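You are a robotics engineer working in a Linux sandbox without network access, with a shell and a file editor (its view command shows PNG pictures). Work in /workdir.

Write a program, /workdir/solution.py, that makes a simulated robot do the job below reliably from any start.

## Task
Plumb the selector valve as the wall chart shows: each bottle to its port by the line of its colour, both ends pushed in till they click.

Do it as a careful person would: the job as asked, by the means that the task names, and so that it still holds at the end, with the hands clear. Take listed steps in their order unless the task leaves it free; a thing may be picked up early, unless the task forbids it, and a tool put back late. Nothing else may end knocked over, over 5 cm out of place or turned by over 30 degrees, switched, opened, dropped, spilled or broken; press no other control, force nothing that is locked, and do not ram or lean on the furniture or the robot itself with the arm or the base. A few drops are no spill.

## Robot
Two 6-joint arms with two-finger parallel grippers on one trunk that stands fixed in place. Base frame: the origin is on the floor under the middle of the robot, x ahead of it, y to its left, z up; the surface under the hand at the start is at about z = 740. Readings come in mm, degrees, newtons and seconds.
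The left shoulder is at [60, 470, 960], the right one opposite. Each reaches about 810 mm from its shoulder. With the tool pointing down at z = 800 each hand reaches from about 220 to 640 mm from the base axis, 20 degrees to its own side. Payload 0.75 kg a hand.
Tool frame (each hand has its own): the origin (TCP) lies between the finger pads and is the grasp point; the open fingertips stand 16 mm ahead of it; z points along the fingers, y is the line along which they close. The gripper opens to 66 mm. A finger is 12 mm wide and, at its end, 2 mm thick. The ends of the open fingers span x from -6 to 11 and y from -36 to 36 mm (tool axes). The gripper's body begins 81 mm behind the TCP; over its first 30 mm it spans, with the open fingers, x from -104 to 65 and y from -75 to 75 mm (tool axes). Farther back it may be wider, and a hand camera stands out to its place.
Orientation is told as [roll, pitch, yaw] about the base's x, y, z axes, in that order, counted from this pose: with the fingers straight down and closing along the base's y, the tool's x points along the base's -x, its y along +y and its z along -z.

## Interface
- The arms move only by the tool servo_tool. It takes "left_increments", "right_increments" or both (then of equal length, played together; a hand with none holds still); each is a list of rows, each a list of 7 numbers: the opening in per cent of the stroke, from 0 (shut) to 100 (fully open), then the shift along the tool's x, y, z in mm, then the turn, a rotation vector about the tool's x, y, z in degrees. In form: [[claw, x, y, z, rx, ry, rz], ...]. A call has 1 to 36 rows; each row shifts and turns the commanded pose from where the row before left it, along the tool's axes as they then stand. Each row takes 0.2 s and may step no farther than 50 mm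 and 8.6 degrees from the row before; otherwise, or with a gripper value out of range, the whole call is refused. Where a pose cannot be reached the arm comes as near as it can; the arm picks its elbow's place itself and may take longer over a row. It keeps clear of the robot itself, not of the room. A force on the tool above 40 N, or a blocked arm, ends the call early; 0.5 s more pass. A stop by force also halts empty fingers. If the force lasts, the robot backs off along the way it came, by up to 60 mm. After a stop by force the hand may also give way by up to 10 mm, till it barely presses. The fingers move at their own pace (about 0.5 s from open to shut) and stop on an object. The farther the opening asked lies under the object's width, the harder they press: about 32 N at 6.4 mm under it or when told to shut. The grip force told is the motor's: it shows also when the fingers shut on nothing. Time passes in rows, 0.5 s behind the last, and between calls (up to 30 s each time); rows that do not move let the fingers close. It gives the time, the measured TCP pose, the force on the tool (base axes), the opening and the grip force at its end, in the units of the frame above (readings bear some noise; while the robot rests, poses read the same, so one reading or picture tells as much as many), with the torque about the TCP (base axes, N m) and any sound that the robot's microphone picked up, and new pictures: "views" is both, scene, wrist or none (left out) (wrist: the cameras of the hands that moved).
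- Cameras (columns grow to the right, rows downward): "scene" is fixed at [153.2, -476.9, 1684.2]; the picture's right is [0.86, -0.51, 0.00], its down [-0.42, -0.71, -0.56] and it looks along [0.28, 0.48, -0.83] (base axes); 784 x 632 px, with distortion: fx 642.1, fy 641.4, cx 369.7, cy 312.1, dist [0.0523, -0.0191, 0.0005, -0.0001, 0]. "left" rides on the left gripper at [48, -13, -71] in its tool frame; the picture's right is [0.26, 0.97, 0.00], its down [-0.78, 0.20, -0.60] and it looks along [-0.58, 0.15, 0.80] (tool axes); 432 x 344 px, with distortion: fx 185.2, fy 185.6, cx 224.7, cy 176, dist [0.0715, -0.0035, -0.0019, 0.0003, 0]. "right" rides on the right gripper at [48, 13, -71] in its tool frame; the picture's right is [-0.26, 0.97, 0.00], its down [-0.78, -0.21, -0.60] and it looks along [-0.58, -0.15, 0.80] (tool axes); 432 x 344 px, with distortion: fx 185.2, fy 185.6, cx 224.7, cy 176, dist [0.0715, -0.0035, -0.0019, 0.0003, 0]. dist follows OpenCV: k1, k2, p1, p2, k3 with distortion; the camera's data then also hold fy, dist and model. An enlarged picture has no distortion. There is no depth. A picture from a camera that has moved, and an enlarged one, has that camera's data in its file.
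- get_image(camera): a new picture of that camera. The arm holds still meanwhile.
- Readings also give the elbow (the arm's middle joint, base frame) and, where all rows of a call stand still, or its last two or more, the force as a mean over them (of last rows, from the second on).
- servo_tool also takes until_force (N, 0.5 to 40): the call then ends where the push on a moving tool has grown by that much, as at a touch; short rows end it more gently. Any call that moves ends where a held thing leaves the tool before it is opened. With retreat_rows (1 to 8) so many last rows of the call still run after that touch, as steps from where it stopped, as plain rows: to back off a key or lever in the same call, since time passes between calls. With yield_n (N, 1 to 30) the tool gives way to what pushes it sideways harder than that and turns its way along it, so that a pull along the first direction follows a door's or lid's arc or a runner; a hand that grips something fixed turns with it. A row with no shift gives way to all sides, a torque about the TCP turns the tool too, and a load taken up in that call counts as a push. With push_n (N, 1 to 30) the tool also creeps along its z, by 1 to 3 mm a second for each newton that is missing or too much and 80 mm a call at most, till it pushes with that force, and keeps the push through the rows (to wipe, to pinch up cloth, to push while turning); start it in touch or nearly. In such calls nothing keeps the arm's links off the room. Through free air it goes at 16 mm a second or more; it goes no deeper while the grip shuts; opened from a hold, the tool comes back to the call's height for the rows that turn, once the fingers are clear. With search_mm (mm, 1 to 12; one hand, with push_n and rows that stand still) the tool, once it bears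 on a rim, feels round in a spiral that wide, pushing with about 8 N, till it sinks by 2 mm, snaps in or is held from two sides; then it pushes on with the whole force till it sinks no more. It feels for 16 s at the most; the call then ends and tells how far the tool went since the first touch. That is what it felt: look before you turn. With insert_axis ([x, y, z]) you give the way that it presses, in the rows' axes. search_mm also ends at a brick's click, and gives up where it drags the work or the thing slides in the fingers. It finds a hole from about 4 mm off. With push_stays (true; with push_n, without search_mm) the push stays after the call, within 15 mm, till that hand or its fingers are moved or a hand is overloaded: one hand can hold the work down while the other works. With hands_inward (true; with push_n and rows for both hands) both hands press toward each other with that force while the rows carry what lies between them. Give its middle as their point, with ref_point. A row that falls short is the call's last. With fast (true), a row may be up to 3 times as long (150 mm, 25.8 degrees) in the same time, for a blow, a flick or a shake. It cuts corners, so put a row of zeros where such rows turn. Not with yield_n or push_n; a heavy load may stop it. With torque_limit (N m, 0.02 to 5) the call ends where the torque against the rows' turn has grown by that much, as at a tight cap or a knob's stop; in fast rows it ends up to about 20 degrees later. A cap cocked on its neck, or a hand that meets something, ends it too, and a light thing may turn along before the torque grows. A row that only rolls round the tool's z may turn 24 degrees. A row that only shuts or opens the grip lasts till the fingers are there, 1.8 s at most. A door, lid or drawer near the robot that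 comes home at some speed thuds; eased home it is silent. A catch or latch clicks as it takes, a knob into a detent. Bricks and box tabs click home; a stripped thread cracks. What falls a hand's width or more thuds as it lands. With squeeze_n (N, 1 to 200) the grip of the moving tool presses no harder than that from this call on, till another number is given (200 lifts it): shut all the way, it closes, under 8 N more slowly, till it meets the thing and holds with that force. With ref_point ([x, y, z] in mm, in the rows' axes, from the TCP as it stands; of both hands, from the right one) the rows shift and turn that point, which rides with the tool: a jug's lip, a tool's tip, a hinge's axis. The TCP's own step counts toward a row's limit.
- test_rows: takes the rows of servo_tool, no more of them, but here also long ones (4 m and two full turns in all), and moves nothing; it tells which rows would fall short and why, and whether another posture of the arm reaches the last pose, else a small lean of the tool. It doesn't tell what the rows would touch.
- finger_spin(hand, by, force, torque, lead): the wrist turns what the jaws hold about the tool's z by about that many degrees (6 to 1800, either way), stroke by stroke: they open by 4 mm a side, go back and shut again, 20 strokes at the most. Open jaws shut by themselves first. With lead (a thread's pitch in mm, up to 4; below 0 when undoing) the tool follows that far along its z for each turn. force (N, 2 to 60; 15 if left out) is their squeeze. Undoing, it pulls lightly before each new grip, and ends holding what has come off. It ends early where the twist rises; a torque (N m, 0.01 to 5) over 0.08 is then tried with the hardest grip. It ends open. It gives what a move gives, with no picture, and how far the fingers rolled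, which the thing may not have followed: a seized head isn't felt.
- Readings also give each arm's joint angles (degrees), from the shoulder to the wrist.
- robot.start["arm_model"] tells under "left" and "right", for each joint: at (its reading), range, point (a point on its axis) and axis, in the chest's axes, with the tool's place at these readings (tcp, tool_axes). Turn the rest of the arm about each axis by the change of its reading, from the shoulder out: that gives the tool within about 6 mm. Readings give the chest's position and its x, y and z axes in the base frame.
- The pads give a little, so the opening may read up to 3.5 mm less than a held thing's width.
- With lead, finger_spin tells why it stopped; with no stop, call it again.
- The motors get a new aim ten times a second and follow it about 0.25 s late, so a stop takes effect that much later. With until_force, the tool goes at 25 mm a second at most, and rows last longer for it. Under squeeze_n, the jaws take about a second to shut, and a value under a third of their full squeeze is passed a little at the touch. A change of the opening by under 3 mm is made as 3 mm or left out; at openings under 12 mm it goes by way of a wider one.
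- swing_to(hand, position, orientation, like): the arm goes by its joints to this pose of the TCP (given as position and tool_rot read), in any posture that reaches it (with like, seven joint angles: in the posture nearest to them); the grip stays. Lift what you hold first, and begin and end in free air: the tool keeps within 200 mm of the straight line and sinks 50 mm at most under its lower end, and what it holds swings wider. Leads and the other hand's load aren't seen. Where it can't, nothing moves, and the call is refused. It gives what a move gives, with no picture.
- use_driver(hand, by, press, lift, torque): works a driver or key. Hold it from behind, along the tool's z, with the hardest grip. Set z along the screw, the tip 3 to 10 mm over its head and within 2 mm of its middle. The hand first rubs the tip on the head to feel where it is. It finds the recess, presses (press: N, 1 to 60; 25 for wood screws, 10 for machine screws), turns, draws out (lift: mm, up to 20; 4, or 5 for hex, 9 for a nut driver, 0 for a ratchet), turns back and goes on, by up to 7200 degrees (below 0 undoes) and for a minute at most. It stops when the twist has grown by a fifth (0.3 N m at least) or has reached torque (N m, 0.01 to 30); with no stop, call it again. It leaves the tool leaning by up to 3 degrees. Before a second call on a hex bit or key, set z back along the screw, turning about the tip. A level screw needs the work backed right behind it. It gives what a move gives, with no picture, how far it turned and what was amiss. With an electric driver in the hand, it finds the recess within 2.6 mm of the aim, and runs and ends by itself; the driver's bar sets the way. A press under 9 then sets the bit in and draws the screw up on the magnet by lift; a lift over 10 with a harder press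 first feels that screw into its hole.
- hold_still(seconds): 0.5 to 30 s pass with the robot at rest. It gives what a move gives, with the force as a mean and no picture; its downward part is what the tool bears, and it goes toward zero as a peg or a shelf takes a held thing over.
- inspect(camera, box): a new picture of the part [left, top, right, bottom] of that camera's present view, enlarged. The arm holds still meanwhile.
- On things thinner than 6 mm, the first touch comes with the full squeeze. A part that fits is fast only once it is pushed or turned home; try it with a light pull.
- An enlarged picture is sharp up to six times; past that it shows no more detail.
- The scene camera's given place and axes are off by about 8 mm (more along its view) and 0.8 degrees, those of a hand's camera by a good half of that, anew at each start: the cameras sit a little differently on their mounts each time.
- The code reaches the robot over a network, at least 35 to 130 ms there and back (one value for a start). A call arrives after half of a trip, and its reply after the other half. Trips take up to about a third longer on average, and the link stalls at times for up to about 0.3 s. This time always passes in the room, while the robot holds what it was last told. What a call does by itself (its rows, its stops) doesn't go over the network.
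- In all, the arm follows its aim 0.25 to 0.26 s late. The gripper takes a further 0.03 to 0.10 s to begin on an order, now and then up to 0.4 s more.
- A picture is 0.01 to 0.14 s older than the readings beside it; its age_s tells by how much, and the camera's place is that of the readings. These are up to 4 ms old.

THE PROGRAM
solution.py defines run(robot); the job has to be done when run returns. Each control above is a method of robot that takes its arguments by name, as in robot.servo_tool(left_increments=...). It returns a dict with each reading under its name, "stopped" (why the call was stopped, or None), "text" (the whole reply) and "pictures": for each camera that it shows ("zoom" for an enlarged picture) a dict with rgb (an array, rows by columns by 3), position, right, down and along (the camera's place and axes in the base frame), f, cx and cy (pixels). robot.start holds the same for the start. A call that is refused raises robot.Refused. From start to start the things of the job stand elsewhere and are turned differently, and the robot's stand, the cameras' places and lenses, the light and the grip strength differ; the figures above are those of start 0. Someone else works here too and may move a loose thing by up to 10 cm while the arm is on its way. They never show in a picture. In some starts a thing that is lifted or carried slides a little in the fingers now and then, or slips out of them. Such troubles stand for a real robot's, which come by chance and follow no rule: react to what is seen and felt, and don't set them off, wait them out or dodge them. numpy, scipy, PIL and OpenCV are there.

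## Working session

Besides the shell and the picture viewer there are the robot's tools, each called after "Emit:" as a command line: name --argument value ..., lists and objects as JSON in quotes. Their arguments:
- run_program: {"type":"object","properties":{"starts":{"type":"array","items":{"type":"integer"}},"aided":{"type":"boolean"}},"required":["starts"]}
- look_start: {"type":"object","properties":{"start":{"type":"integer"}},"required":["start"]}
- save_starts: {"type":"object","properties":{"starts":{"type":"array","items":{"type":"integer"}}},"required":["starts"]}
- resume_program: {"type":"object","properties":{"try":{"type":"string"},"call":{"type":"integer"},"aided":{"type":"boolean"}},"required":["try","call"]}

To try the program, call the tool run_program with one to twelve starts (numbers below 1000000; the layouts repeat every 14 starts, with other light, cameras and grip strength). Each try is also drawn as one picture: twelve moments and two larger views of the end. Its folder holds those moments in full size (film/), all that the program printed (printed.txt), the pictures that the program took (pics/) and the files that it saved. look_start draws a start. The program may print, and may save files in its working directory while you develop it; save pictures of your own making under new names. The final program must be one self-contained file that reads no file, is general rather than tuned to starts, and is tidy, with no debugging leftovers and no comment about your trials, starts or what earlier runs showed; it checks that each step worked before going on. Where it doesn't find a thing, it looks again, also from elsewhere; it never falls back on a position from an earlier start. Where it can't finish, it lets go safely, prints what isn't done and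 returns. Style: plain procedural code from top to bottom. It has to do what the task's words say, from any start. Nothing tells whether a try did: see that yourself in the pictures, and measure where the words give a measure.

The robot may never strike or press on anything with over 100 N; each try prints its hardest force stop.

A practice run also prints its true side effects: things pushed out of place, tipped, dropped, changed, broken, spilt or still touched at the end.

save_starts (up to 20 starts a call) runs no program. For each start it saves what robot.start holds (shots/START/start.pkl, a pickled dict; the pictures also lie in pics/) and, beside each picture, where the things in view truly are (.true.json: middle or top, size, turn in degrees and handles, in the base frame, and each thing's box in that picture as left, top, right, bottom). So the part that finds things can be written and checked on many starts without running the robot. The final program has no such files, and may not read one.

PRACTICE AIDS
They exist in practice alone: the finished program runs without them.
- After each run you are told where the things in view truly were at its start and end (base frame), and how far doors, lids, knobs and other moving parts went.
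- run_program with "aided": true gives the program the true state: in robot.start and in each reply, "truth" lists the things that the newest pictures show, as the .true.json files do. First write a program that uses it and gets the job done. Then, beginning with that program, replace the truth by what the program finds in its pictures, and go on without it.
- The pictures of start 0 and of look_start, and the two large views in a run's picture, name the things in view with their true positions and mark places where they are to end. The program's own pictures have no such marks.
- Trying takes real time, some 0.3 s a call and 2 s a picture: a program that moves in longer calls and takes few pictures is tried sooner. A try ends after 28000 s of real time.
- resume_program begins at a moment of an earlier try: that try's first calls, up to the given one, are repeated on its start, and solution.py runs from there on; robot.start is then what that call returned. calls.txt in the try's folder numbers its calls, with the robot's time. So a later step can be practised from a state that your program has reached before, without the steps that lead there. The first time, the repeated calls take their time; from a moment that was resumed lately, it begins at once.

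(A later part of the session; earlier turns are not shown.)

```bash
cd /workdir && ls && wc -l src/*.py lib.py exp.py && cat lib.py exp.py
```

```text
__pycache__
ba.pkl
dev.py
exp.py
geo.py
lib.py
mont.py
obs.pkl
old
pics
pk.py
runs
shots
solution.py
src
start0
u1.py
u2.py
u3.py
view
  178 src/a_base.py
  214 src/b_see.py
  196 src/c_face.py
   29 src/c_wall.py
  200 src/d_move.py
   88 src/e_survey.py
  338 src/f_job.py
   44 lib.py
   37 exp.py
 1324 total
import glob, pickle, os, time, json
for _f in sorted(glob.glob('/workdir/src/*.py')): exec(compile(open(_f).read(),_f,'exec'))
from dev import Rec, load, pics_of, rgb, logto
np.set_printoptions(suppress=True,linewidth=200,precision=2)
def cell_of(start): return new_cell(SimpleNamespace(start=start))
def draw_plug(im,view,plug,col=(255,255,255)):
    P,T,N1,N2=PLUG_EDGES; eye=(view.pose[0]-plug[0])@plug[1]
    seen=np.maximum(((eye-P)*N1).sum(1),((eye-P)*N2).sum(1))>0
    for p in project(view,placed(plug,P[seen])): cv2.circle(im,tuple(int(x) for x in np.clip(np.round(p*16),-1e6,1e6)),12,col,-1,cv2.LINE_AA,4)
    a,b=np.round(project(view,placed(plug,[[13,0,0],[23,0,0]]))).astype(int); cv2.line(im,tuple(map(int,a)),tuple(map(int,b)),(0,255,255),1)
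def bgr(view): return np.clip(view.image,0,255).astype(np.uint8)[:,:,::-1].copy()
def start_of(run):
    s=load(run)[0][2]
    for i,cam,p,r in pics_of(run):
        if i==0: s['pictures'][cam]=rgb(p)
    return s
def checkpoint(cell,name,**extra):
    d={k:v for k,v in vars(cell).items() if k!='robot'}
    st=dict(cell.robot.start)
    pickle.dump((d,st,extra,cell.robot.n),open(f'ck_{name}_{cell.robot.n}.pkl','wb'))
def restore(robot,path):
    d,st,extra,n=pickle.load(open(path,'rb')); now=robot.start; robot.start=st
    return SimpleNamespace(robot=robot,**d),extra
def brief(text):
    keep=[l for l in text.splitlines() if not l.startswith(('left_','right_','chest','time_s')) and 'joints allow' not in l]
    return ' | '.join(keep)
def truth(k):
    T={}
    for cam in ('scene','left','right'):
        for x in json.load(open(f'/workdir/shots/{k}/pics/000_{cam}.true.json'))['things']: T[(x['name'],tuple(x['centre']))]=x
    return list(T.values())
def faces_of(T):
    F={}
    for x in T:
        for kind,n in (('station','bottle station'),('valve','selector valve')):
            if x['name']==n:
                yaw=(x['yaw']+90+90)%180-90; A=face_axes(yaw); F[kind]=(np.array([*x['centre'][:2],780])+50*A[:,2],A)
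    return F
_LOG={}
def note(*a):
    if 'f' not in _LOG: _LOG['f']=open('out.txt','w')
    r=_LOG.get('robot'); print(r.n if r else '',*a,file=_LOG['f'],flush=True)
def begin(robot):
    _LOG.clear(); robot=Rec(robot); _LOG['robot']=robot; return robot
import lib
from lib import *
def setup(robot,path):
    robot=begin(robot); cell,ex=restore(robot,path); return cell,ex
def pushlog(cell,hand,socket,lean,force,down=0,lead=1.0,tag=''):
    arm=cell.arms[hand]; p=pin_place(arm,socket)
    r=press(cell,hand,socket_pose(arm,socket,lean,(0,0,p[2]-lead)),-force*socket[1][:,2]-down*UP)
    note(tag,force,down,pin_place(arm,socket),'F',arm.force@socket[1],'lag',lag_of(arm),r['stopped'],r.get('heard'))
    return r
def valve_truth(cell):
    r=cell.robot.get_image(camera='scene')
    note([(t['name'],t['centre'],t['yaw']) for t in r['truth'] if 'valve' in t['name'] or 'blue conn' in t['name']])
def box_truth(cell,hand):
    r=cell.robot.get_image(camera=hand)
    return [(t['name'][:5],t['centre'][:2],t['yaw']) for t in r['truth'] if 'valve' in t['name'] or 'station' in t['name'] or 'blue conn' in t['name']]
def pull_out(cell,hand,socket,lean):
    arm=cell.arms[hand]
    for f in (6,9,12,15):
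        p=pin_place(arm,socket); r=press(cell,hand,socket_pose(arm,socket,lean,p+[0,0,2]),f*socket[1][:,2])
        if r.get('heard') or pin_place(arm,socket)[2]>p[2]+4: break
    note('  out at',f,r.get('heard'))
    move(cell,{hand:socket_pose(arm,socket,lean,(0,0,16))},6)
def reaim(cell,hand,colour,lean):
    arm=cell.arms[hand]; socket=socket_of(cell,hand,colour)
    move(cell,{hand:socket_pose(arm,socket,lean,LOOKOUT)},15)
    face=check_face(cell,hand) or cell.faces[hand]; cell.faces[hand]=face; socket=socket_of(cell,hand,colour,face)
    move(cell,{hand:socket_pose(arm,socket,lean,(0,30,24))},15)
    move(cell,{hand:socket_pose(arm,socket,lean,aiming_place(arm))},8)
    check_hold(cell,hand,colour); socket=aim_at_hole(cell,hand,socket) or socket
    for out in (8,3): move(cell,{hand:socket_pose(arm,socket,lean,(0,0,out))},4)
    return socket
def jab(cell,hand,socket,lean,stroke,force=12,back=True):
    arm=cell.arms[hand]; p=pin_place(arm,socket); n=-socket[1][:,2]
    go=pressing(arm,socket_pose(arm,socket,lean,p-[0,0,stroke]),force*n); rest=pressing(arm,socket_pose(arm,socket,lean,p-[0,0,5]),0*n)
    r=drive(cell,{hand:[go,rest,rest] if back else [go,go]},fast=True)
    note('  JAB',stroke,p,'->',pin_place(arm,socket),'F',arm.force@socket[1],r['stopped'],r.get('heard'))
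    return r
```

```bash
cd /workdir && cat src/a_base.py src/b_see.py
```

```text
"""Plumb the selector valve as the wall chart shows.

Units are mm, degrees and newtons.  A pose is a pair (position, axes); the axes are the columns of a matrix.
"""
from itertools import permutations, product
from types import SimpleNamespace

import cv2
import numpy as np
from scipy.optimize import least_squares, linear_sum_assignment
from scipy.spatial.transform import Rotation

HANDS = ("left", "right")
SIDE = {"left": 1.0, "right": -1.0}
UP = np.array([0.0, 0.0, 1.0])
TOOL_DOWN = np.diag([-1.0, 1.0, -1.0])
TABLE = 740.0
STROKE = 66.0
TIP = np.array([9.0, 0.0, 15.5])        # tool frame: midway between the fingertip corners that face the camera
JOINTS = [0, 1, 3, 4, 5, 6]
PLAY = np.array([[-0.12, -1.8, -0.7, -0.18, -0.1, -0.15],      # how far friction and weight let each joint trail its command,
                 [0.2, -0.25, 0.05, 0.12, 0.28, 0.18]])        # turning down and turning up
STIFFNESS = np.array([2.4, 2.8, 3.0, 1.7, 1.7, 0.5])            # N m for each degree that a joint trails
ERROR_SPREAD = np.array([1.0, 1.5, 1.5, 2.5, 2.5, 2.5, 0.7, 0.7, 0.7])      # joint readings, and the camera's turn

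# Points on the outside of a gripper that is a little open, in its tool frame.
HULL = np.concatenate([np.linspace((a[0], side * a[1], a[2]), (b[0], side * b[1], b[2]), 5) for side in (-1, 1) for a, b in (
    ((-6, 16, 16), (-28, 36, -55)), ((11, 16, 16), (28, 36, -55)), ((-22, 0, -78), (-22, 75, -78)), ((22, 0, -78), (22, 75, -78)),
    ((-22, 75, -106), (22, 75, -106)), ((-48, 22, -96), (-85, 22, -96)), ((-106, 22, -124), (-106, 22, -143)),
    ((72, 0, -74), (72, 35, -74)), ((-35, 35, -140), (-35, 35, -200)))])

HUES = {"red": 0.0, "yellow": 44.0, "green": 133.0, "blue": 222.0, "purple": 270.0}

# A plug's frame lies in the middle of its eight-sided body, with x along the pin.
PLUG_RADIUS = 6.5
PLUG_HALF = 13.0
PIN_END = 23.0
COLLAR_END = -23.0
HOME = -7.8                             # how far out from the face the end of a pin is that has clicked in
PLUG_BOX = np.array(list(product((COLLAR_END - 6, PIN_END), (-7, 7), (-7, 7))))

# A face's frame lies in the middle of its row of sockets: x to the right, y up, z out towards the robot.
# Over each socket is a mark: a coloured label on the bottle station, a number on the valve.
FACE_OF = {"left": "station", "right": "valve"}
SOCKET_HEIGHT = 40.0
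FACES = {"station": dict(width=270.0, pitch=50.0, mark_size=(46.0, 16.0),
                         boxes=[((-135, -40, -100), (135, 39, 0)), ((-125, 39, -75), (125, 135, -26))]),
         "valve": dict(width=240.0, pitch=43.1, mark_size=(17.6, 24.0),
                       boxes=[((-120, -40, -100), (120, 53, 0)), ((-25, 53, -75), (25, 76, -25))])}
FACE_UNKNOWN = np.array([100, 100, 100, 3, 3, 30.0])
FACE_MOVED = np.array([100, 100, 1.5, 0.3, 0.3, 30])
FACE_KNOWN = np.array([2, 2, 2, 0.3, 0.3, 0.3])
MARK_PLACE = {**{colour: (0.0, 24.0) for colour in HUES},
              1: (-0.1, 26.6), 2: (-0.1, 27.4), 3: (0.7, 27.9), 4: (0.8, 27.6), 5: (-0.2, 28.4)}
DIGITS = """
..###... .+####.. ..####.. ....##+. .######.
.####... .######. .######. ...####. .######.
.+.##... .#+..##. .##..##+ ..+####. .##.....
...##... .....##. .....##. ..##+##. .##+#+..
...##... ....##+. ...###+. .##.+##. .######.
...##... ...###.. ...####. +#+.+##. .#+..##+
...##... ..##+... .....##+ ######## .....+#+
...##... .##+.... +##..+#+ ######## +#+..##+
.++####. +######. .######. ....+##. .######.
+######+ .######+ ..####+. .....#+. ..####..
"""
GLYPHS = np.array([[[".+#".index(c) / 2 for c in word] for word in row.split()]
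                   for row in DIGITS.strip().splitlines()], np.float32).transpose(1, 0, 2)


class Trouble(Exception):
    """A step did not work."""


# ---------------------------------------------------------------- geometry

def turn(vector):
    return Rotation.from_rotvec(vector, degrees=True).as_matrix()


def turn_vector(matrix):
    return Rotation.from_matrix(matrix).as_rotvec(degrees=True)


def unit(vector):
    return vector / np.linalg.norm(vector)


def heading(vector):
    return np.degrees(np.arctan2(vector[1], vector[0]))


def swing(start, end):
    """The shortest turn that takes one direction into another."""
    axis = np.cross(unit(start), unit(end))
    return turn(axis / max(np.linalg.norm(axis), 1e-9) * np.degrees(np.arctan2(np.linalg.norm(axis), unit(start) @ unit(end))))


def tool_axes(yaw, tilt, lean=0.0):
    """Fingers tilted forward along a heading, the hand leaning sideways about that heading."""
    return turn([0, 0, yaw]) @ turn([lean, 0, 0]) @ turn([0, -tilt, 0]) @ TOOL_DOWN


def chain(outer, inner):
    return outer[0] + outer[1] @ inner[0], outer[1] @ inner[1]


def inverse(pose):
    return -pose[1].T @ pose[0], pose[1].T


def placed(pose, points):
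    return pose[0] + np.asarray(points, float) @ pose[1].T


# ---------------------------------------------------------------- arm model

def forward(arm, angles):
    """The tool's pose at these joint angles, its Jacobian and the joints' places."""
    shift, axes, lines = np.zeros(3), np.eye(3), []
    for point, axis, change in zip(arm.points, arm.axes, angles - arm.rest):
        lines.append((shift + axes @ point, axes @ axis))
        step = cv2.Rodrigues(axis * np.radians(change))[0]
        shift, axes = shift + axes @ (point - step @ point), axes @ step
    pose = chain((shift, axes), arm.rest_pose)
    points, directions = np.array(lines).transpose(1, 0, 2)
    return pose, np.hstack([np.radians(np.cross(directions, pose[0] - points)), directions]).T, points


def solve(arm, pose, seed):
    """Joint angles near the seed that give the pose, or None."""
    angles = np.array(seed, float)
    for _ in range(40):
        at, jacobian, _ = forward(arm, angles)
        miss = np.r_[pose[0] - at[0], turn_vector(pose[1] @ at[1].T)]
        if np.abs(miss).max() < 0.005:
            return angles
        step = np.linalg.lstsq(jacobian, miss, rcond=1e-6)[0]
        angles += step * min(1.0, 15.0 / max(np.abs(step).max(), 1e-9))
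    return None


def new_arm(start, hand):
    """An arm's model and state.  errors holds what its joint readings lack and how its camera is turned."""
    model = start["arm_model"][hand]
    chest = np.array(start["chest position"])
    arm = SimpleNamespace(
        hand=hand, points=np.array(model["point"])[JOINTS] + chest,
        axes=np.array([unit(np.array(model["axis"][j])) for j in JOINTS]),
        rest=np.array(model["at"])[JOINTS], limits=np.array(model["range"])[JOINTS],
        rest_pose=(np.array(model["tcp"]) + chest, Rotation.from_matrix(np.array(model["tool_axes"]).T).as_matrix()),
        errors=np.zeros(9), camera_shift=np.zeros(3), play=PLAY.copy(), claw=100.0, held=None, sightings=[])
    take_reading(arm, start)
    arm.aim = forward(arm, arm.angles)[0]
    arm.mount = chain(inverse(arm.aim), camera_pose(start["pictures"][hand]))
    return arm


def take_reading(arm, reply):
    """Note an arm's readings.  The joint angles are worked out from the tool's pose, which is told more finely."""
    hand = arm.hand
    axes = Rotation.from_euler("xyz", reply[hand + "_tool_rot"], degrees=True).as_matrix() @ TOOL_DOWN
    rough = np.array(reply[hand + "_joint angles"])[JOINTS]
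    fine = solve(arm, (np.array(reply[hand + "_position"]), axes), rough)
    arm.angles = rough if fine is None else fine
    arm.gap = reply[hand + "_finger_gap"]
    arm.force = np.array(reply[hand + "_contact_force"])


def tool_pose(arm):
    return forward(arm, arm.angles + arm.errors[:6])[0]


def eye_pose(arm, angles, errors):
    """The pose of a hand's camera.  Its turn is counted about the fingertips, whose place in its view is known."""
    twist = turn(errors[6:])
    mount = TIP + twist @ (arm.mount[0] + arm.camera_shift - TIP), twist @ arm.mount[1]
    return chain(forward(arm, angles + errors[:6])[0], mount)

# ---------------------------------------------------------------- pictures

def camera_pose(picture):
    axes = np.array([picture["right"], picture["down"], picture["along"]], float).T
    return np.array(picture["position"], float), Rotation.from_matrix(axes).as_matrix()


def white_point(picture):
    """The colour cast of a camera, from the bright and nearly grey parts of a picture."""
    pixels = picture["rgb"].reshape(-1, 3).astype(np.float32)
    top = pixels.max(1)
    grey = (top - pixels.min(1) < 0.3 * top) & (top >= np.percentile(top, 60)) & (top < 250)
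    if grey.sum() < 200:
        return np.ones(3, np.float32)
    return np.median(pixels[grey] / pixels[grey].mean(1, keepdims=True), axis=0)


def make_view(cell, camera, picture):
    """A colour-balanced picture with its lens and the best known pose of its camera."""
    view = SimpleNamespace(image=picture["rgb"].astype(np.float32) / cell.white[camera], pose=camera_pose(picture),
                           focal=np.array([picture["f"], picture.get("fy", picture["f"])]),
                           centre=np.array([picture["cx"], picture["cy"]]),
                           dist=np.array(picture.get("dist", np.zeros(5)), float))
    if camera in HANDS:
        arm = cell.arms[camera]
        angles = solve(arm, chain(view.pose, inverse(arm.mount)), arm.angles)
        view.angles = arm.angles if angles is None else angles
        view.tool = forward(arm, view.angles + arm.errors[:6])[0]
        view.pose = eye_pose(arm, view.angles, arm.errors)
    return view


def project(view, points):
    local = (np.asarray(points, float) - view.pose[0]) @ view.pose[1]
    x, y = np.moveaxis(local[..., :2] / np.maximum(local[..., 2:], 1.0), -1, 0)
    k1, k2, p1, p2, k3 = view.dist
    r2 = np.minimum(x * x + y * y, 4.0)
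    radial = 1 + r2 * (k1 + r2 * (k2 + r2 * k3))
    bent = np.stack([x * radial + 2 * p1 * x * y + p2 * (r2 + 2 * x * x),
                     y * radial + p1 * (r2 + 2 * y * y) + 2 * p2 * x * y], -1)
    return bent * view.focal + view.centre


def rays(view, pixels):
    plain = (np.asarray(pixels, float).reshape(-1, 1, 2) - view.centre) / view.focal
    flat = cv2.undistortPoints(plain, np.eye(3), view.dist).reshape(-1, 2)
    return np.c_[flat, np.ones(len(flat))] @ view.pose[1].T


def pixels_per_mm(view, point):
    return view.focal[0] / max((point - view.pose[0]) @ view.pose[1][:, 2], 20.0)


def flatten(view, frame, x_range, y_range, scale):
    """The picture as it lies on the x-y plane of a frame, and each new pixel's x and y there."""
    x, y = np.meshgrid(np.arange(*x_range, 1 / scale), np.arange(*y_range[::-1], -1 / scale))
    return sample(view.image, project(view, placed(frame, np.stack([x, y, 0 * x], -1)))), np.stack([x, y], -1)


def colour_mask(image, colour, least=0.42, window=5, fade=0.5):
    """Pixels of one line colour; the mask's edge lies where the colour has faded to that share."""
    hue, saturation, value = cv2.split(cv2.cvtColor(cv2.GaussianBlur(image, (0, 0), 0.7), cv2.COLOR_RGB2HSV))
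    near = np.abs((hue - HUES[colour] + 180) % 360 - 180) < (15 if colour == "blue" else 22)
    chroma = np.where(near, saturation * value, 0).astype(np.float32)
    sure = near & (saturation > least) & (chroma > 18)
    peak = cv2.dilate(np.where(sure, chroma, 0).astype(np.float32), np.ones((window, window)))
    return ((peak > 0) & (chroma > fade * peak)).astype(np.uint8)


def disc(radius):
    size = 2 * max(1, int(round(radius))) + 1
    return cv2.getStructuringElement(cv2.MORPH_ELLIPSE, (size, size))


def sample(image, pixels):
    """The image's values at a table of pixels; zero outside it."""
    return cv2.remap(image, pixels.astype(np.float32), None, cv2.INTER_LINEAR)


def peak_offset(score, row, column):
    """Where the top of a peak lies within its pixel, as (columns, rows)."""
    if not (0 < row < score.shape[0] - 1 and 0 < column < score.shape[1] - 1):
        return np.zeros(2)
    lines = score[row, column - 1:column + 2], score[row - 1:row + 2, column]
    return np.array([0.5 * (a - c) / min(a - 2 * b + c, -1e-9) for a, b, c in lines])


# ---------------------------------------------------------------- fingertips

def fingertip_shift(view, gap):
    """How far the camera sits from where it is said to be, seen from the two fingertip corners; or None."""
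    scale = 6.0
    plane = chain(view.tool, (TIP, np.eye(3)))
    x, y = np.meshgrid(np.arange(-7, 3, 1 / scale), np.arange(5, -5, -1 / scale))
    corners = []
    for side in (-1, 1):
        image, grid = flatten(view, plane, (-19, 15), (side * gap / 2 - 16, side * gap / 2 + 16), scale)
        darkness = 1 - np.clip(image.max(2) + np.ptp(image, axis=2), 0, 0.8 * np.percentile(image.max(2), 85)) / 255
        shape = cv2.GaussianBlur(((side * y > 0) & (x < -0.4 * np.maximum(side * y - 0.5, 0))).astype(np.float32), (0, 0), 1.2)
        score = cv2.matchTemplate(darkness.astype(np.float32), shape, cv2.TM_CCOEFF_NORMED)
        row, column = np.unravel_index(score.argmax(), score.shape)
        if score[row, column] < 0.8:
            return None
        corners.append(grid[row, column] - [x[0, 0], y[0, 0]] + peak_offset(score, row, column) * [1, -1] / scale)
    apart = corners[1] - corners[0]
    if abs(apart[0]) > 2.0 or abs(apart[1] / gap - 1) > 0.15:
        return None
    camera = chain(inverse(view.tool), view.pose)[0]
    middle = TIP + np.r_[np.mean(corners, axis=0), 0]
    return TIP - camera - (middle - camera) * gap / apart[1]


# ---------------------------------------------------------------- plugs

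def plug_model():
    """Points on a plug's edges as (place, direction, both normals) and on its skin as (place, normal, coloured)."""
    ahead = np.array([1.0, 0.0, 0.0])
    edges, skin = [], []
    for angle in range(0, 360, 45):
        flat, next_flat, last, corner = (turn([angle + more, 0, 0])[:, 2] for more in (0, 45, -22.5, 22.5))
        front, back, neck, tail = [[x * ahead + radius * side / np.cos(np.pi / 8) for side in (last, corner)] for x, radius in
                                   ((PLUG_HALF, PLUG_RADIUS), (-PLUG_HALF, PLUG_RADIUS), (-PLUG_HALF, 3.8), (COLLAR_END, 2.0))]
        cone = unit(flat - 0.18 * ahead)
        for (a, b), normals, count in ((front, (flat, ahead), 4), (back, (flat, -ahead), 4), (neck, (cone, cone), 3),
                                       (tail, (cone, cone), 2), ((front[1], back[1]), (flat, next_flat), 8)):
            edges += [[a + (b - a) * share, unit(b - a), *normals] for share in (np.arange(count) + 0.5) / count]
        skin += [[x * ahead + radius * flat, flat, np.full(3, coloured)] for x, radius, coloured in
                 ((11, 6.5, 1), (4, 6.5, 1), (-4, 6.5, 1), (-11, 6.5, 1), (-16, 3.3, 0), (-20, 2.5, 0), (-27, 2, 1))]
    return np.array(edges).transpose(1, 0, 2), np.array(skin).transpose(1, 0, 2)


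PLUG_EDGES, PLUG_SKIN = plug_model()


def tint(image, colour):
    """How surely each pixel shows a line's colour, from 0 to 1."""
    hue, saturation, value = cv2.split(cv2.cvtColor(cv2.GaussianBlur(image, (0, 0), 0.7), cv2.COLOR_RGB2HSV))
    off = np.abs((hue - HUES[colour] + 180) % 360 - 180)
    return np.clip((25 - off) / 10, 0, 1) * np.clip((saturation * value / (value + 10) - 0.12) / 0.2, 0, 1)


def fit_plug(view, colour, guess, spread, seed=0):
    """Fit a plug's edges and colours to a view by narrowing down a cloud of poses.

    spread tells how far the guess may be off: along the line of sight, then along and about the plug's axes.
    Gives the pose and how well it fits, from 0 to 2.
    """
    random = np.random.default_rng(seed)
    (edges, directions, normals, next_normals), (skin, skin_normals, coloured) = PLUG_EDGES, PLUG_SKIN
    brightness, colouring = np.sqrt(view.image + 4), tint(view.image, colour)
    sight = np.r_[unit((guess[0] - view.pose[0]) @ guess[1]), 0, 0, 0] * spread[0]
    mean, cloud = np.zeros(6), np.diag(np.square(spread[1:])) + np.outer(sight, sight)
    weights = np.linalg.inv(cloud)
    for count, blur in zip([900] + [300] * 13, np.geomspace(1.0, 0.1, 14)):
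        blur = max(blur * pixels_per_mm(view, guess[0]), 0.8)
        smooth = cv2.GaussianBlur(brightness, (0, 0), blur)
        pose = chain(guess, (mean[:3], turn(mean[3:])))
        eye = (view.pose[0] - pose[0]) @ pose[1]
        seen = np.maximum(((eye - edges) * normals).sum(1), ((eye - edges) * next_normals).sum(1)) > 0.05 * np.linalg.norm(eye)
        lit = ((eye - skin) * skin_normals).sum(1) > 0.3 * np.hypot(*eye[1:])
        if not lit.any():
            return guess, 0.0
        run = project(view, placed(pose, edges[seen] + 0.1 * directions[seen])) - project(view, placed(pose, edges[seen]))
        run = (run / (np.linalg.norm(run, axis=1, keepdims=True) + 1e-9)).astype(np.float32)
        trials = np.r_[[mean], random.multivariate_normal(mean, cloud, count)]
        points = trials[:, None, :3] + np.r_[edges[seen], skin[lit]] @ turn(trials[:, 3:]).transpose(0, 2, 1)
        on_edges, on_skin = np.split(project(view, placed(guess, points)), [seen.sum()], axis=1)
        x, y = (sample(cv2.Sobel(smooth, cv2.CV_32F, dx, 1 - dx), on_edges) * blur / 8 for dx in (1, 0))
        across, along = (np.linalg.norm(slope, axis=-1) for slope in (x * run[:, 1:] - y * run[:, :1], x * run[:, :1] + y * run[:, 1:]))
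        sharp = np.maximum(across - along, 0)
        shade = sample(cv2.GaussianBlur(colouring, (0, 0), blur), on_skin)
        quality = (sharp / (sharp + 0.15)).mean(1) + 1 - np.abs(shade - coloured[lit, 0]).mean(1)
        best = trials[np.argsort(0.005 * (trials @ weights * trials).sum(1) - quality)[:25]]
        step = best.mean(0) - mean
        mean, cloud = mean + step, 0.25 * cloud + 0.75 * (np.cov(best.T) + 0.5 * np.outer(step, step))
    return chain(guess, (mean[:3], turn(mean[3:]))), quality[0]


def best_fit(view, colour, guesses, spread):
    """The best of several fits, fitted once more from where it ended."""
    fits = [fit_plug(view, colour, guess, spread, seed) for seed, guess in enumerate(guesses)]
    fits.append(fit_plug(view, colour, max(fits, key=lambda fit: fit[1])[0], 0.4 * np.array(spread)))
    return max(fits, key=lambda fit: fit[1])


def plug_guesses(view, colour, level):
    """Poses at which a plug of this colour seems to lie with its middle at that height, the likeliest first."""
    colouring = tint(view.image, colour)
    mask = cv2.morphologyEx((colouring > 0.6).astype(np.uint8), cv2.MORPH_CLOSE, np.ones((2, 2)))
    if not len(rows):
        return []
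    depth = (level - view.pose[0][2]) / np.minimum(rays(view, np.c_[columns, rows])[:, 2], -1e-3)
    thickness = np.zeros(mask.shape, np.float32)
    thickness[rows, columns] = cv2.distanceTransform(mask, cv2.DIST_L2, 5)[rows, columns] * depth / view.focal[0]
    pattern = np.array([[x, y, 0.0, weight / len(xs) / len(ys)] for xs, ys, weight in (
        (range(-10, 11, 2), (-4, 0, 4), 2.0), (range(-10, 11, 4), (-12, 12), -1.0), ((-27, -30, -33), range(-3, 4), 1.5),
        ((-19, -21), (-1, 0, 1), -0.5), ((26, 29, 32), (-2, 0, 2), -0.5)) for x in xs for y in ys])
    turns = turn([[0, 0, yaw] for yaw in range(0, 360, 10)])
    guesses = []
    for row, column in np.argwhere((thickness > 4.0) & (thickness < 14) & (thickness == cv2.dilate(thickness, disc(4)))):
        ray = rays(view, [column, row])[0]
        if unit(ray)[2] > -0.25:
            continue
        spot = view.pose[0] + ray * (level - view.pose[0][2]) / ray[2]
        poses = [(spot + shift * axes[:, 0], axes) for axes in turns for shift in (-8, -4, 0, 4, 8)]
        likeness = sample(colouring, project(view, [placed(pose, pattern[:, :3]) for pose in poses])) @ pattern[:, 3]
        guesses.append((likeness.max(), poses[likeness.argmax()]))
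    apart = []
    for likeness, pose in sorted(guesses, key=lambda guess: -guess[0]):
        if likeness > 1.0 and all(np.linalg.norm(pose[0] - other[0]) > 18 for other in apart):
            apart.append(pose)
    return apart
```

```bash
cd /workdir && cat src/c_face.py src/c_wall.py src/e_survey.py
```

```text
# ---------------------------------------------------------------- the faces of the station and the valve

def face_axes(yaw):
    """The axes of an upright face whose sockets lead in along this heading."""
    return turn([0, 0, yaw]) @ np.array([[0.0, 0, -1], [-1, 0, 0], [0, 1, 0]])


def socket_place(kind, index):
    return np.array([(index - 2) * FACES[kind]["pitch"], 0.0, 0.0])


def mark_place(kind, index, name):
    return socket_place(kind, index) + [*MARK_PLACE[name], 0.0]


def digit_scores(mask):
    """How much an upright blob looks like each of the digits 1 to 5."""
    left, top, width, height = cv2.boundingRect(mask)
    patch = cv2.getRectSubPix(mask.astype(np.float32), (max(int(0.8 * height), 2), height),
                              (left + (width - 1) / 2, top + (height - 1) / 2))
    small = cv2.resize(patch, (8, 10), interpolation=cv2.INTER_AREA)
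    return np.array([cv2.matchTemplate(small, glyph, cv2.TM_CCOEFF_NORMED)[0, 0] for glyph in GLYPHS])


def print_mask(image, size):
    """Light print of about this size in pixels on a dark ground; the edge lies at half its contrast."""
    grey = cv2.GaussianBlur(image.min(2), (0, 0), 0.6)
    window = np.ones((int(size) | 1,) * 2)
    ground = cv2.morphologyEx(grey, cv2.MORPH_OPEN, window)
    peak = cv2.dilate(grey - ground, window)
    return ((peak > 0.6 * ground + 12) & (grey - ground > 0.5 * peak)).astype(np.uint8)


def mark_blobs(image, kind, size):
    """Blobs that may be marks, as (name, middle, filled mask, box)."""
    if kind == "station":
        masks = {colour: cv2.morphologyEx(colour_mask(image, colour, 0.25, int(size / 2) | 3, 0.4), cv2.MORPH_CLOSE, disc(size / 3))
                 for colour in HUES}
    else:
        masks = {None: print_mask(image, size)}
    for name, mask in masks.items():
        count, labels, stats, _ = cv2.connectedComponentsWithStats(mask)
        for label in range(1, count):
            left, top, width, height, area = stats[label]
            if area < 10 or max(width, height) < 0.6 * size:
                continue
            blob = np.pad((labels[top:top + height, left:left + width] == label).astype(np.uint8), height)
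            if name:
                cv2.fillConvexPoly(blob, cv2.convexHull(cv2.findNonZero(blob)), 1)
            middle = cv2.findNonZero(blob)[:, 0].mean(0) + [left - height, top - height]
            yield name, middle, blob, (width, height)


def find_marks(image, grid, kind, scale, slack):
    """The whole marks in a flattened face, as (name, place)."""
    wide, high = FACES[kind]["mark_size"]
    marks = []
    for name, middle, blob, size in mark_blobs(image, kind, 10 * scale):
        width, height = np.array(size) / scale
        if name:
            whole = abs(width - wide) < 2 + slack * wide and abs(blob.sum() / scale ** 2 / wide / high - 1) < 0.12 + 2 * slack
        else:
            scores = digit_scores(blob)
            name = int(scores.argmax()) + 1
            whole = abs(height - high) < 1.5 + 1.5 * slack * high and abs(width - wide) < 3 + slack * high and scores.max() > 0.8 - 2 * slack
        if whole:
            marks.append((name, grid[0, 0] + middle * [1, -1] / scale))
    return marks


def find_sockets(image, grid, kind, scale, close=False):
    """Round holes in a flattened face, as (likeness, place), the best first.

    From close by, the valve's glossy face mirrors the hand, so that only the thin light ring round a port stands out.
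    """
    reach = int(5.5 * scale)
    radius = np.hypot(*np.mgrid[-reach:reach + 1, -reach:reach + 1]) / scale
    grey = cv2.GaussianBlur(image.mean(2), (0, 0), 0.25 * scale)
    radii, shades = (3.0, 3.8), (-1.0, -0.4) if kind == "station" else (-0.6, 1.0)
    if close and kind == "valve":
        grey, radii, shades = cv2.morphologyEx(grey, cv2.MORPH_TOPHAT, disc(scale)), (3.3, 4.0), (0.0, 4.0)
    shape = cv2.GaussianBlur(np.select([radius < limit for limit in radii], shades, 0).astype(np.float32), (0, 0), (0.2 if close else 0.45) * scale)
    score = cv2.matchTemplate(grey, shape, cv2.TM_CCOEFF_NORMED) * (cv2.matchTemplate(grey, shape, cv2.TM_CCOEFF) > 3 * scale ** 2)
    tops = np.argwhere((score > (0.8 if kind == "station" else 0.6)) & (score == cv2.dilate(score, disc(3 * scale))))
    found = [(score[row, column], grid[row + reach, column + reach] + peak_offset(score, row, column) * [1, -1] / scale)
             for row, column in tops]
    return sorted(found, key=lambda socket: -socket[0])


def match_face(kind, names, marks, sockets, slack):
    """The largest set of (model place, seen place) that agree on one shift, turn and scale of a flattened face."""
    named = [(complex(*mark_place(kind, names.index(name), name)[:2]), complex(*at)) for name, at in marks if name in names]
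    pairs = np.array(named + [(complex(*socket_place(kind, index)[:2]), complex(*at)) for index in range(5) for at in sockets])
    best, most = [], 0
    for (model, seen), (other_model, other_seen) in product(named, pairs):
        if abs(other_model - model) < 20:
            continue
        factor = (other_seen - seen) / (other_model - model)
        if abs(factor - 1) > 0.05 + slack:
            continue
        off = np.abs(seen + factor * (pairs[:, 0] - model) - pairs[:, 1]) / (1.5 + slack * (10 + 0.1 * np.abs(pairs[:, 0] - model)))
        chosen = {pairs[i, 0]: i for i in np.argsort(-off) if off[i] < 1}
        if len(chosen) - off[list(chosen.values())].mean() > most:
            best, most = pairs[list(chosen.values())], len(chosen) - off[list(chosen.values())].mean()
    return [np.array([[place.real, place.imag, 0.0] for place in pair]) for pair in best]


def fit_face(view, kind, names, guess, spread):
    """The pose of a face as this view shows it, with the points that tell it and their pixels; or None.

    names are its marks from left to right.  spread tells how far the guess may be off, along and about the
    base's axes; the more of the pose is open, the more points it takes.
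    """
    scale, face = 3.0, guess
    half = FACES[kind]["width"] / 2
    upright = face_axes(heading(-guess[1][:, 2]))
    near, any_height = spread[0] < 10, spread[2] > 10
    for slack in (0.03, 0.0) if near else (0.2, 0.06, 0.0):
        margin = 10 + 200 * slack
        image, grid = flatten(view, face, (-half - margin, half + margin), (-margin, 40 + margin), scale)
        sockets = [at for _, at in find_sockets(image, grid, kind, scale)[:10]]
        pairs = match_face(kind, names, find_marks(image, grid, kind, scale, slack), sockets, slack)
        if len(pairs) < (3 if near else 4):
            return None
        models, places = np.array(pairs).transpose(1, 0, 2)
        seen = project(view, placed(face, places))
        noise = max(0.15 * pixels_per_mm(view, face[0]), 0.2)

        def moved(change):
            return guess[0] + change[:3], turn(change[3:]) @ upright

        def residuals(change):
            return np.r_[(project(view, placed(moved(change), models)) - seen).ravel() / noise, change / spread]

        fit = least_squares(residuals, least_squares(residuals, np.zeros(6)).x, loss="soft_l1")
        face = moved(fit.x)
    good = np.abs(fit.fun[:-6]).reshape(-1, 2).max(1) < 3
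    if good.sum() < (3 if near else 4) or not near and np.ptp(models[good, 0]) < 80:
        return None
    if any_height and (good.sum() < 5 or (models[good, 1] == 0).sum() < 2):
        return None
    return face, models[good], seen[good]


def calibrate(arm, face):
    """Find the arm's errors and the face's pose that explain all its sightings of that face."""
    yaw = heading(-face[1][:, 2])
    scales = [pixels_per_mm(view, face[0]) for view, _, _ in arm.sightings]

    def moved(change):
        return face[0] + change[9:12], face_axes(yaw + change[12])

    def residuals(change):
        errors = arm.errors + change[:9]
        parts = [errors / ERROR_SPREAD]
        for (view, models, seen), scale in zip(arm.sightings, scales):
            view.pose = eye_pose(arm, view.angles, errors)
            off = (project(view, placed(moved(change), models)) - seen) / scale
            parts += [off.mean(0) / 0.6, (off - off.mean(0)).ravel() / 0.25]
        return np.concatenate(parts)

    fit = least_squares(residuals, np.zeros(13), loss="soft_l1", f_scale=2.0)
    arm.errors = arm.errors + fit.x[:9]
    return moved(fit.x), np.sqrt(np.mean(fit.fun ** 2))


def face_guesses(view, kind, names):
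    """Rows of evenly spaced marks at the right height, as (names from left to right, pose), the best first."""
    blobs = [(name, middle) for name, middle, blob, size in mark_blobs(view.image, kind, 7) if max(size) < 110]
    if len(blobs) < 3:
        return []
    pixels = np.array([middle for _, middle in blobs])
    directions = rays(view, pixels)
    pitch = FACES[kind]["pitch"]
    rise = MARK_PLACE["red" if kind == "station" else 3][1]
    drop = view.pose[0][2] - TABLE - SOCKET_HEIGHT - rise
    spots = directions / np.maximum(-directions[:, 2:], 1e-3)
    guesses = []
    for a, b in permutations(np.nonzero(directions[:, 2] < -0.15)[0], 2):
        along = spots[b] - spots[a]
        for first, last in ((0, 4), (0, 3), (1, 4), (0, 2), (2, 4))[:5 if names else 1]:
            depth = (last - first) * pitch / np.linalg.norm(along)
            if abs(depth - drop) > 20 + 0.25 * drop or abs(heading(along) + 90) > 60:
                continue
            row = view.pose[0] + depth * spots[a] + np.outer(np.arange(5) - first, unit(along) * pitch)
            apart = np.linalg.norm(project(view, row)[:, None] - pixels, axis=2) / pixels_per_mm(view, row[2])
            hits = apart.min(1) < 13
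            seen = [blobs[i][0] for i in apart.argmin(1)] if kind == "station" else [1, 2, 3, 4, 5]
            if names:
                hits &= [found == name for found, name in zip(seen, names)]
            if hits.sum() >= 3 if names else hits.all() and len(set(seen)) == 5:
                guesses.append((hits.sum() - abs(depth - drop) / 50, names or seen,
                                (row[2] - rise * UP, face_axes(heading(along) + 90))))
    return [guess[1:] for guess in sorted(guesses, key=lambda guess: -guess[0])]


# ---------------------------------------------------------------- the wall chart

def chart_badges(view):
    """The number badge at the right end of each coloured line of the chart, as colour: (digit scores, place)."""
    wall = np.array([750.0, 0.0, 0.0]), face_axes(0.0)
    image, grid = flatten(view, wall, (-750, 750), (TABLE + 60, 1500), 1.0)
    badges = {}
    for colour in HUES:
        mask = cv2.morphologyEx(colour_mask(image, colour, 0.2, 5, 0.4), cv2.MORPH_CLOSE, np.ones((3, 9)))
        count, labels, stats, _ = cv2.connectedComponentsWithStats(mask)
        for label in np.nonzero(stats[1:, 2] > 150)[0] + 1:
            left, _, width, _, _ = stats[label]
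            right, reach = left + width, int(0.13 * width)
            row = int(np.nonzero(labels[:, right - 10:right] == label)[0].mean())
            patch = image[max(row - reach, 0):row + reach, right - reach:right + 2 * reach]
            for _, middle, blob, (_, height) in mark_blobs(patch, "valve", 0.04 * width):
                if abs(middle[1] - reach) < 0.3 * height and 0.06 < height / width < 0.13:
                    scores = digit_scores(blob)
                    if colour not in badges or scores.max() > badges[colour][0].max():
                        badges[colour] = scores, placed(wall, [*grid[row, right - 1], 0.0])
    return badges


def chart_ports(badges):
    """The port of each colour, if the badges show five different numbers beyond doubt."""
    ports = {colour: int(scores.argmax()) + 1 for colour, (scores, _) in badges.items()
             if scores.max() > max(0.7, np.sort(scores)[-2] + 0.08)}
    return ports if len(set(ports.values())) == len(HUES) else None

# ---------------------------------------------------------------- getting to know the workplace

def rest_pose(hand):
    return np.array([280.0, 260.0 * SIDE[hand], 940.0]), tool_axes(45.0 * SIDE[hand], 0.0)


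def find_fingertips(cell, hand):
    """Learn where a hand's camera truly sits from the fingertips that it sees against the table."""
    arm = cell.arms[hand]
    for x, y, yaw in ((300, 150, 0), (330, 220, 30), (270, 120, -20), (340, 260, 0), (360, 130, 20)):
        move(cell, {hand: (np.array([x, y * SIDE[hand], 960.0]), tool_axes(yaw * SIDE[hand], 0.0))})
        corners = placed(tool_pose(arm), [TIP - [0, arm.gap / 2, 0], TIP + [0, arm.gap / 2, 0]])
        shift = fingertip_shift(zoom(cell, hand, corners, 18), arm.gap)
        if shift is not None:
            arm.camera_shift = arm.camera_shift + shift
            return
    raise Trouble(f"the {hand} hand's camera does not show its fingertips")


def read_chart(cell):
    """The valve port that the wall chart gives for each colour."""
    for camera, y in (("scene", 0), ("right", 100), ("left", 100), ("right", 220), ("left", 220)):
        if camera in HANDS:
            move(cell, {camera: (np.array([360.0, y * SIDE[camera], 1030.0]), tool_axes(0.0, 45.0))})
        badges = chart_badges(snap(cell, camera))
        if badges:
            spots = np.array([spot for _, spot in badges.values()])
            closer = chart_badges(zoom(cell, camera, np.r_[spots, spots + [0, 250, 0]], 90))
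            badges = {colour: max((found[colour] for found in (badges, closer) if colour in found), key=lambda badge: badge[0].max())
                      for colour in {*badges, *closer}}
        if camera in HANDS:
            move(cell, {camera: rest_pose(camera)})
        ports = chart_ports(badges)
        if ports:
            return ports
    raise Trouble("the wall chart cannot be read")


def face_view(cell, hand, face, margin):
    half = FACES[FACE_OF[hand]]["width"] / 2
    return zoom(cell, hand, placed(face, list(product((-half, half), (-8, 42), [0]))), margin)


def sight_face(cell, hand, names, guess):
    """Look closely at a hand's face; gives its pose and the sighting, or None."""
    view = face_view(cell, hand, guess, 22)
    fit = fit_face(view, FACE_OF[hand], names, guess, FACE_UNKNOWN)
    view.image = None
    return fit and (fit[0], (view, *fit[1:]))


def search_face(cell, hand):
    """Find the station or the valve from afar, and the order of its marks."""
    kind = FACE_OF[hand]
    for x, y, z, yaw in ((340, 150, 950, 0), (340, 220, 930, 0), (330, 80, 930, 0), (290, 150, 960, 15), (370, 150, 960, -15)):
        move(cell, {hand: (np.array([x, y * SIDE[hand], z], float), tool_axes(yaw * SIDE[hand], 35.0))})
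        ahead = [[x_ahead, y_ahead * SIDE[hand], TABLE + 50] for x_ahead in (430, 570) for y_ahead in (y - 150, y + 150)]
        for look in (lambda: snap(cell, hand), lambda: zoom(cell, hand, np.array(ahead, float))):
            for names, guess in face_guesses(look(), kind, cell.names.get(hand))[:3]:
                found = sight_face(cell, hand, names, guess)
                if found:
                    cell.names[hand] = names
                    return found
    raise Trouble(f"the {kind} is not to be seen")


def survey(cell, hand):
    """Look at a hand's face from several sides, to learn both its pose and the errors of that arm."""
    arm = cell.arms[hand]
    for _ in range(3):
        face, sighting = search_face(cell, hand)
        arm.sightings = [sighting]
        cell.faces[hand], misfit = calibrate(arm, face)
        for right, up, out, yaw, tilt, lean in ((0, 70, 130, 0, 20, 10), (-90, 75, 85, -10, 28, 0), (-80, 120, 75, 10, 32, 25),
                                                (90, 120, 120, -10, 18, 0), (90, 75, 85, 10, 28, 25), (0, 90, 70, 0, 35, -5)):
            face = cell.faces[hand]
            pose = placed(face, [right, up, out]), tool_axes(heading(-face[1][:, 2]) + yaw, tilt, -lean * SIDE[hand])
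            if ease(cell, hand, pose) < 12:
                continue
            travel(cell, hand, pose)
            found = sight_face(cell, hand, cell.names[hand], face)
            if found:
                arm.sightings.append(found[1])
                cell.faces[hand], misfit = calibrate(arm, face)
        if len(arm.sightings) >= 4 and misfit < 1.6:
            return
    raise Trouble(f"the views of the {FACE_OF[hand]} do not agree")
```

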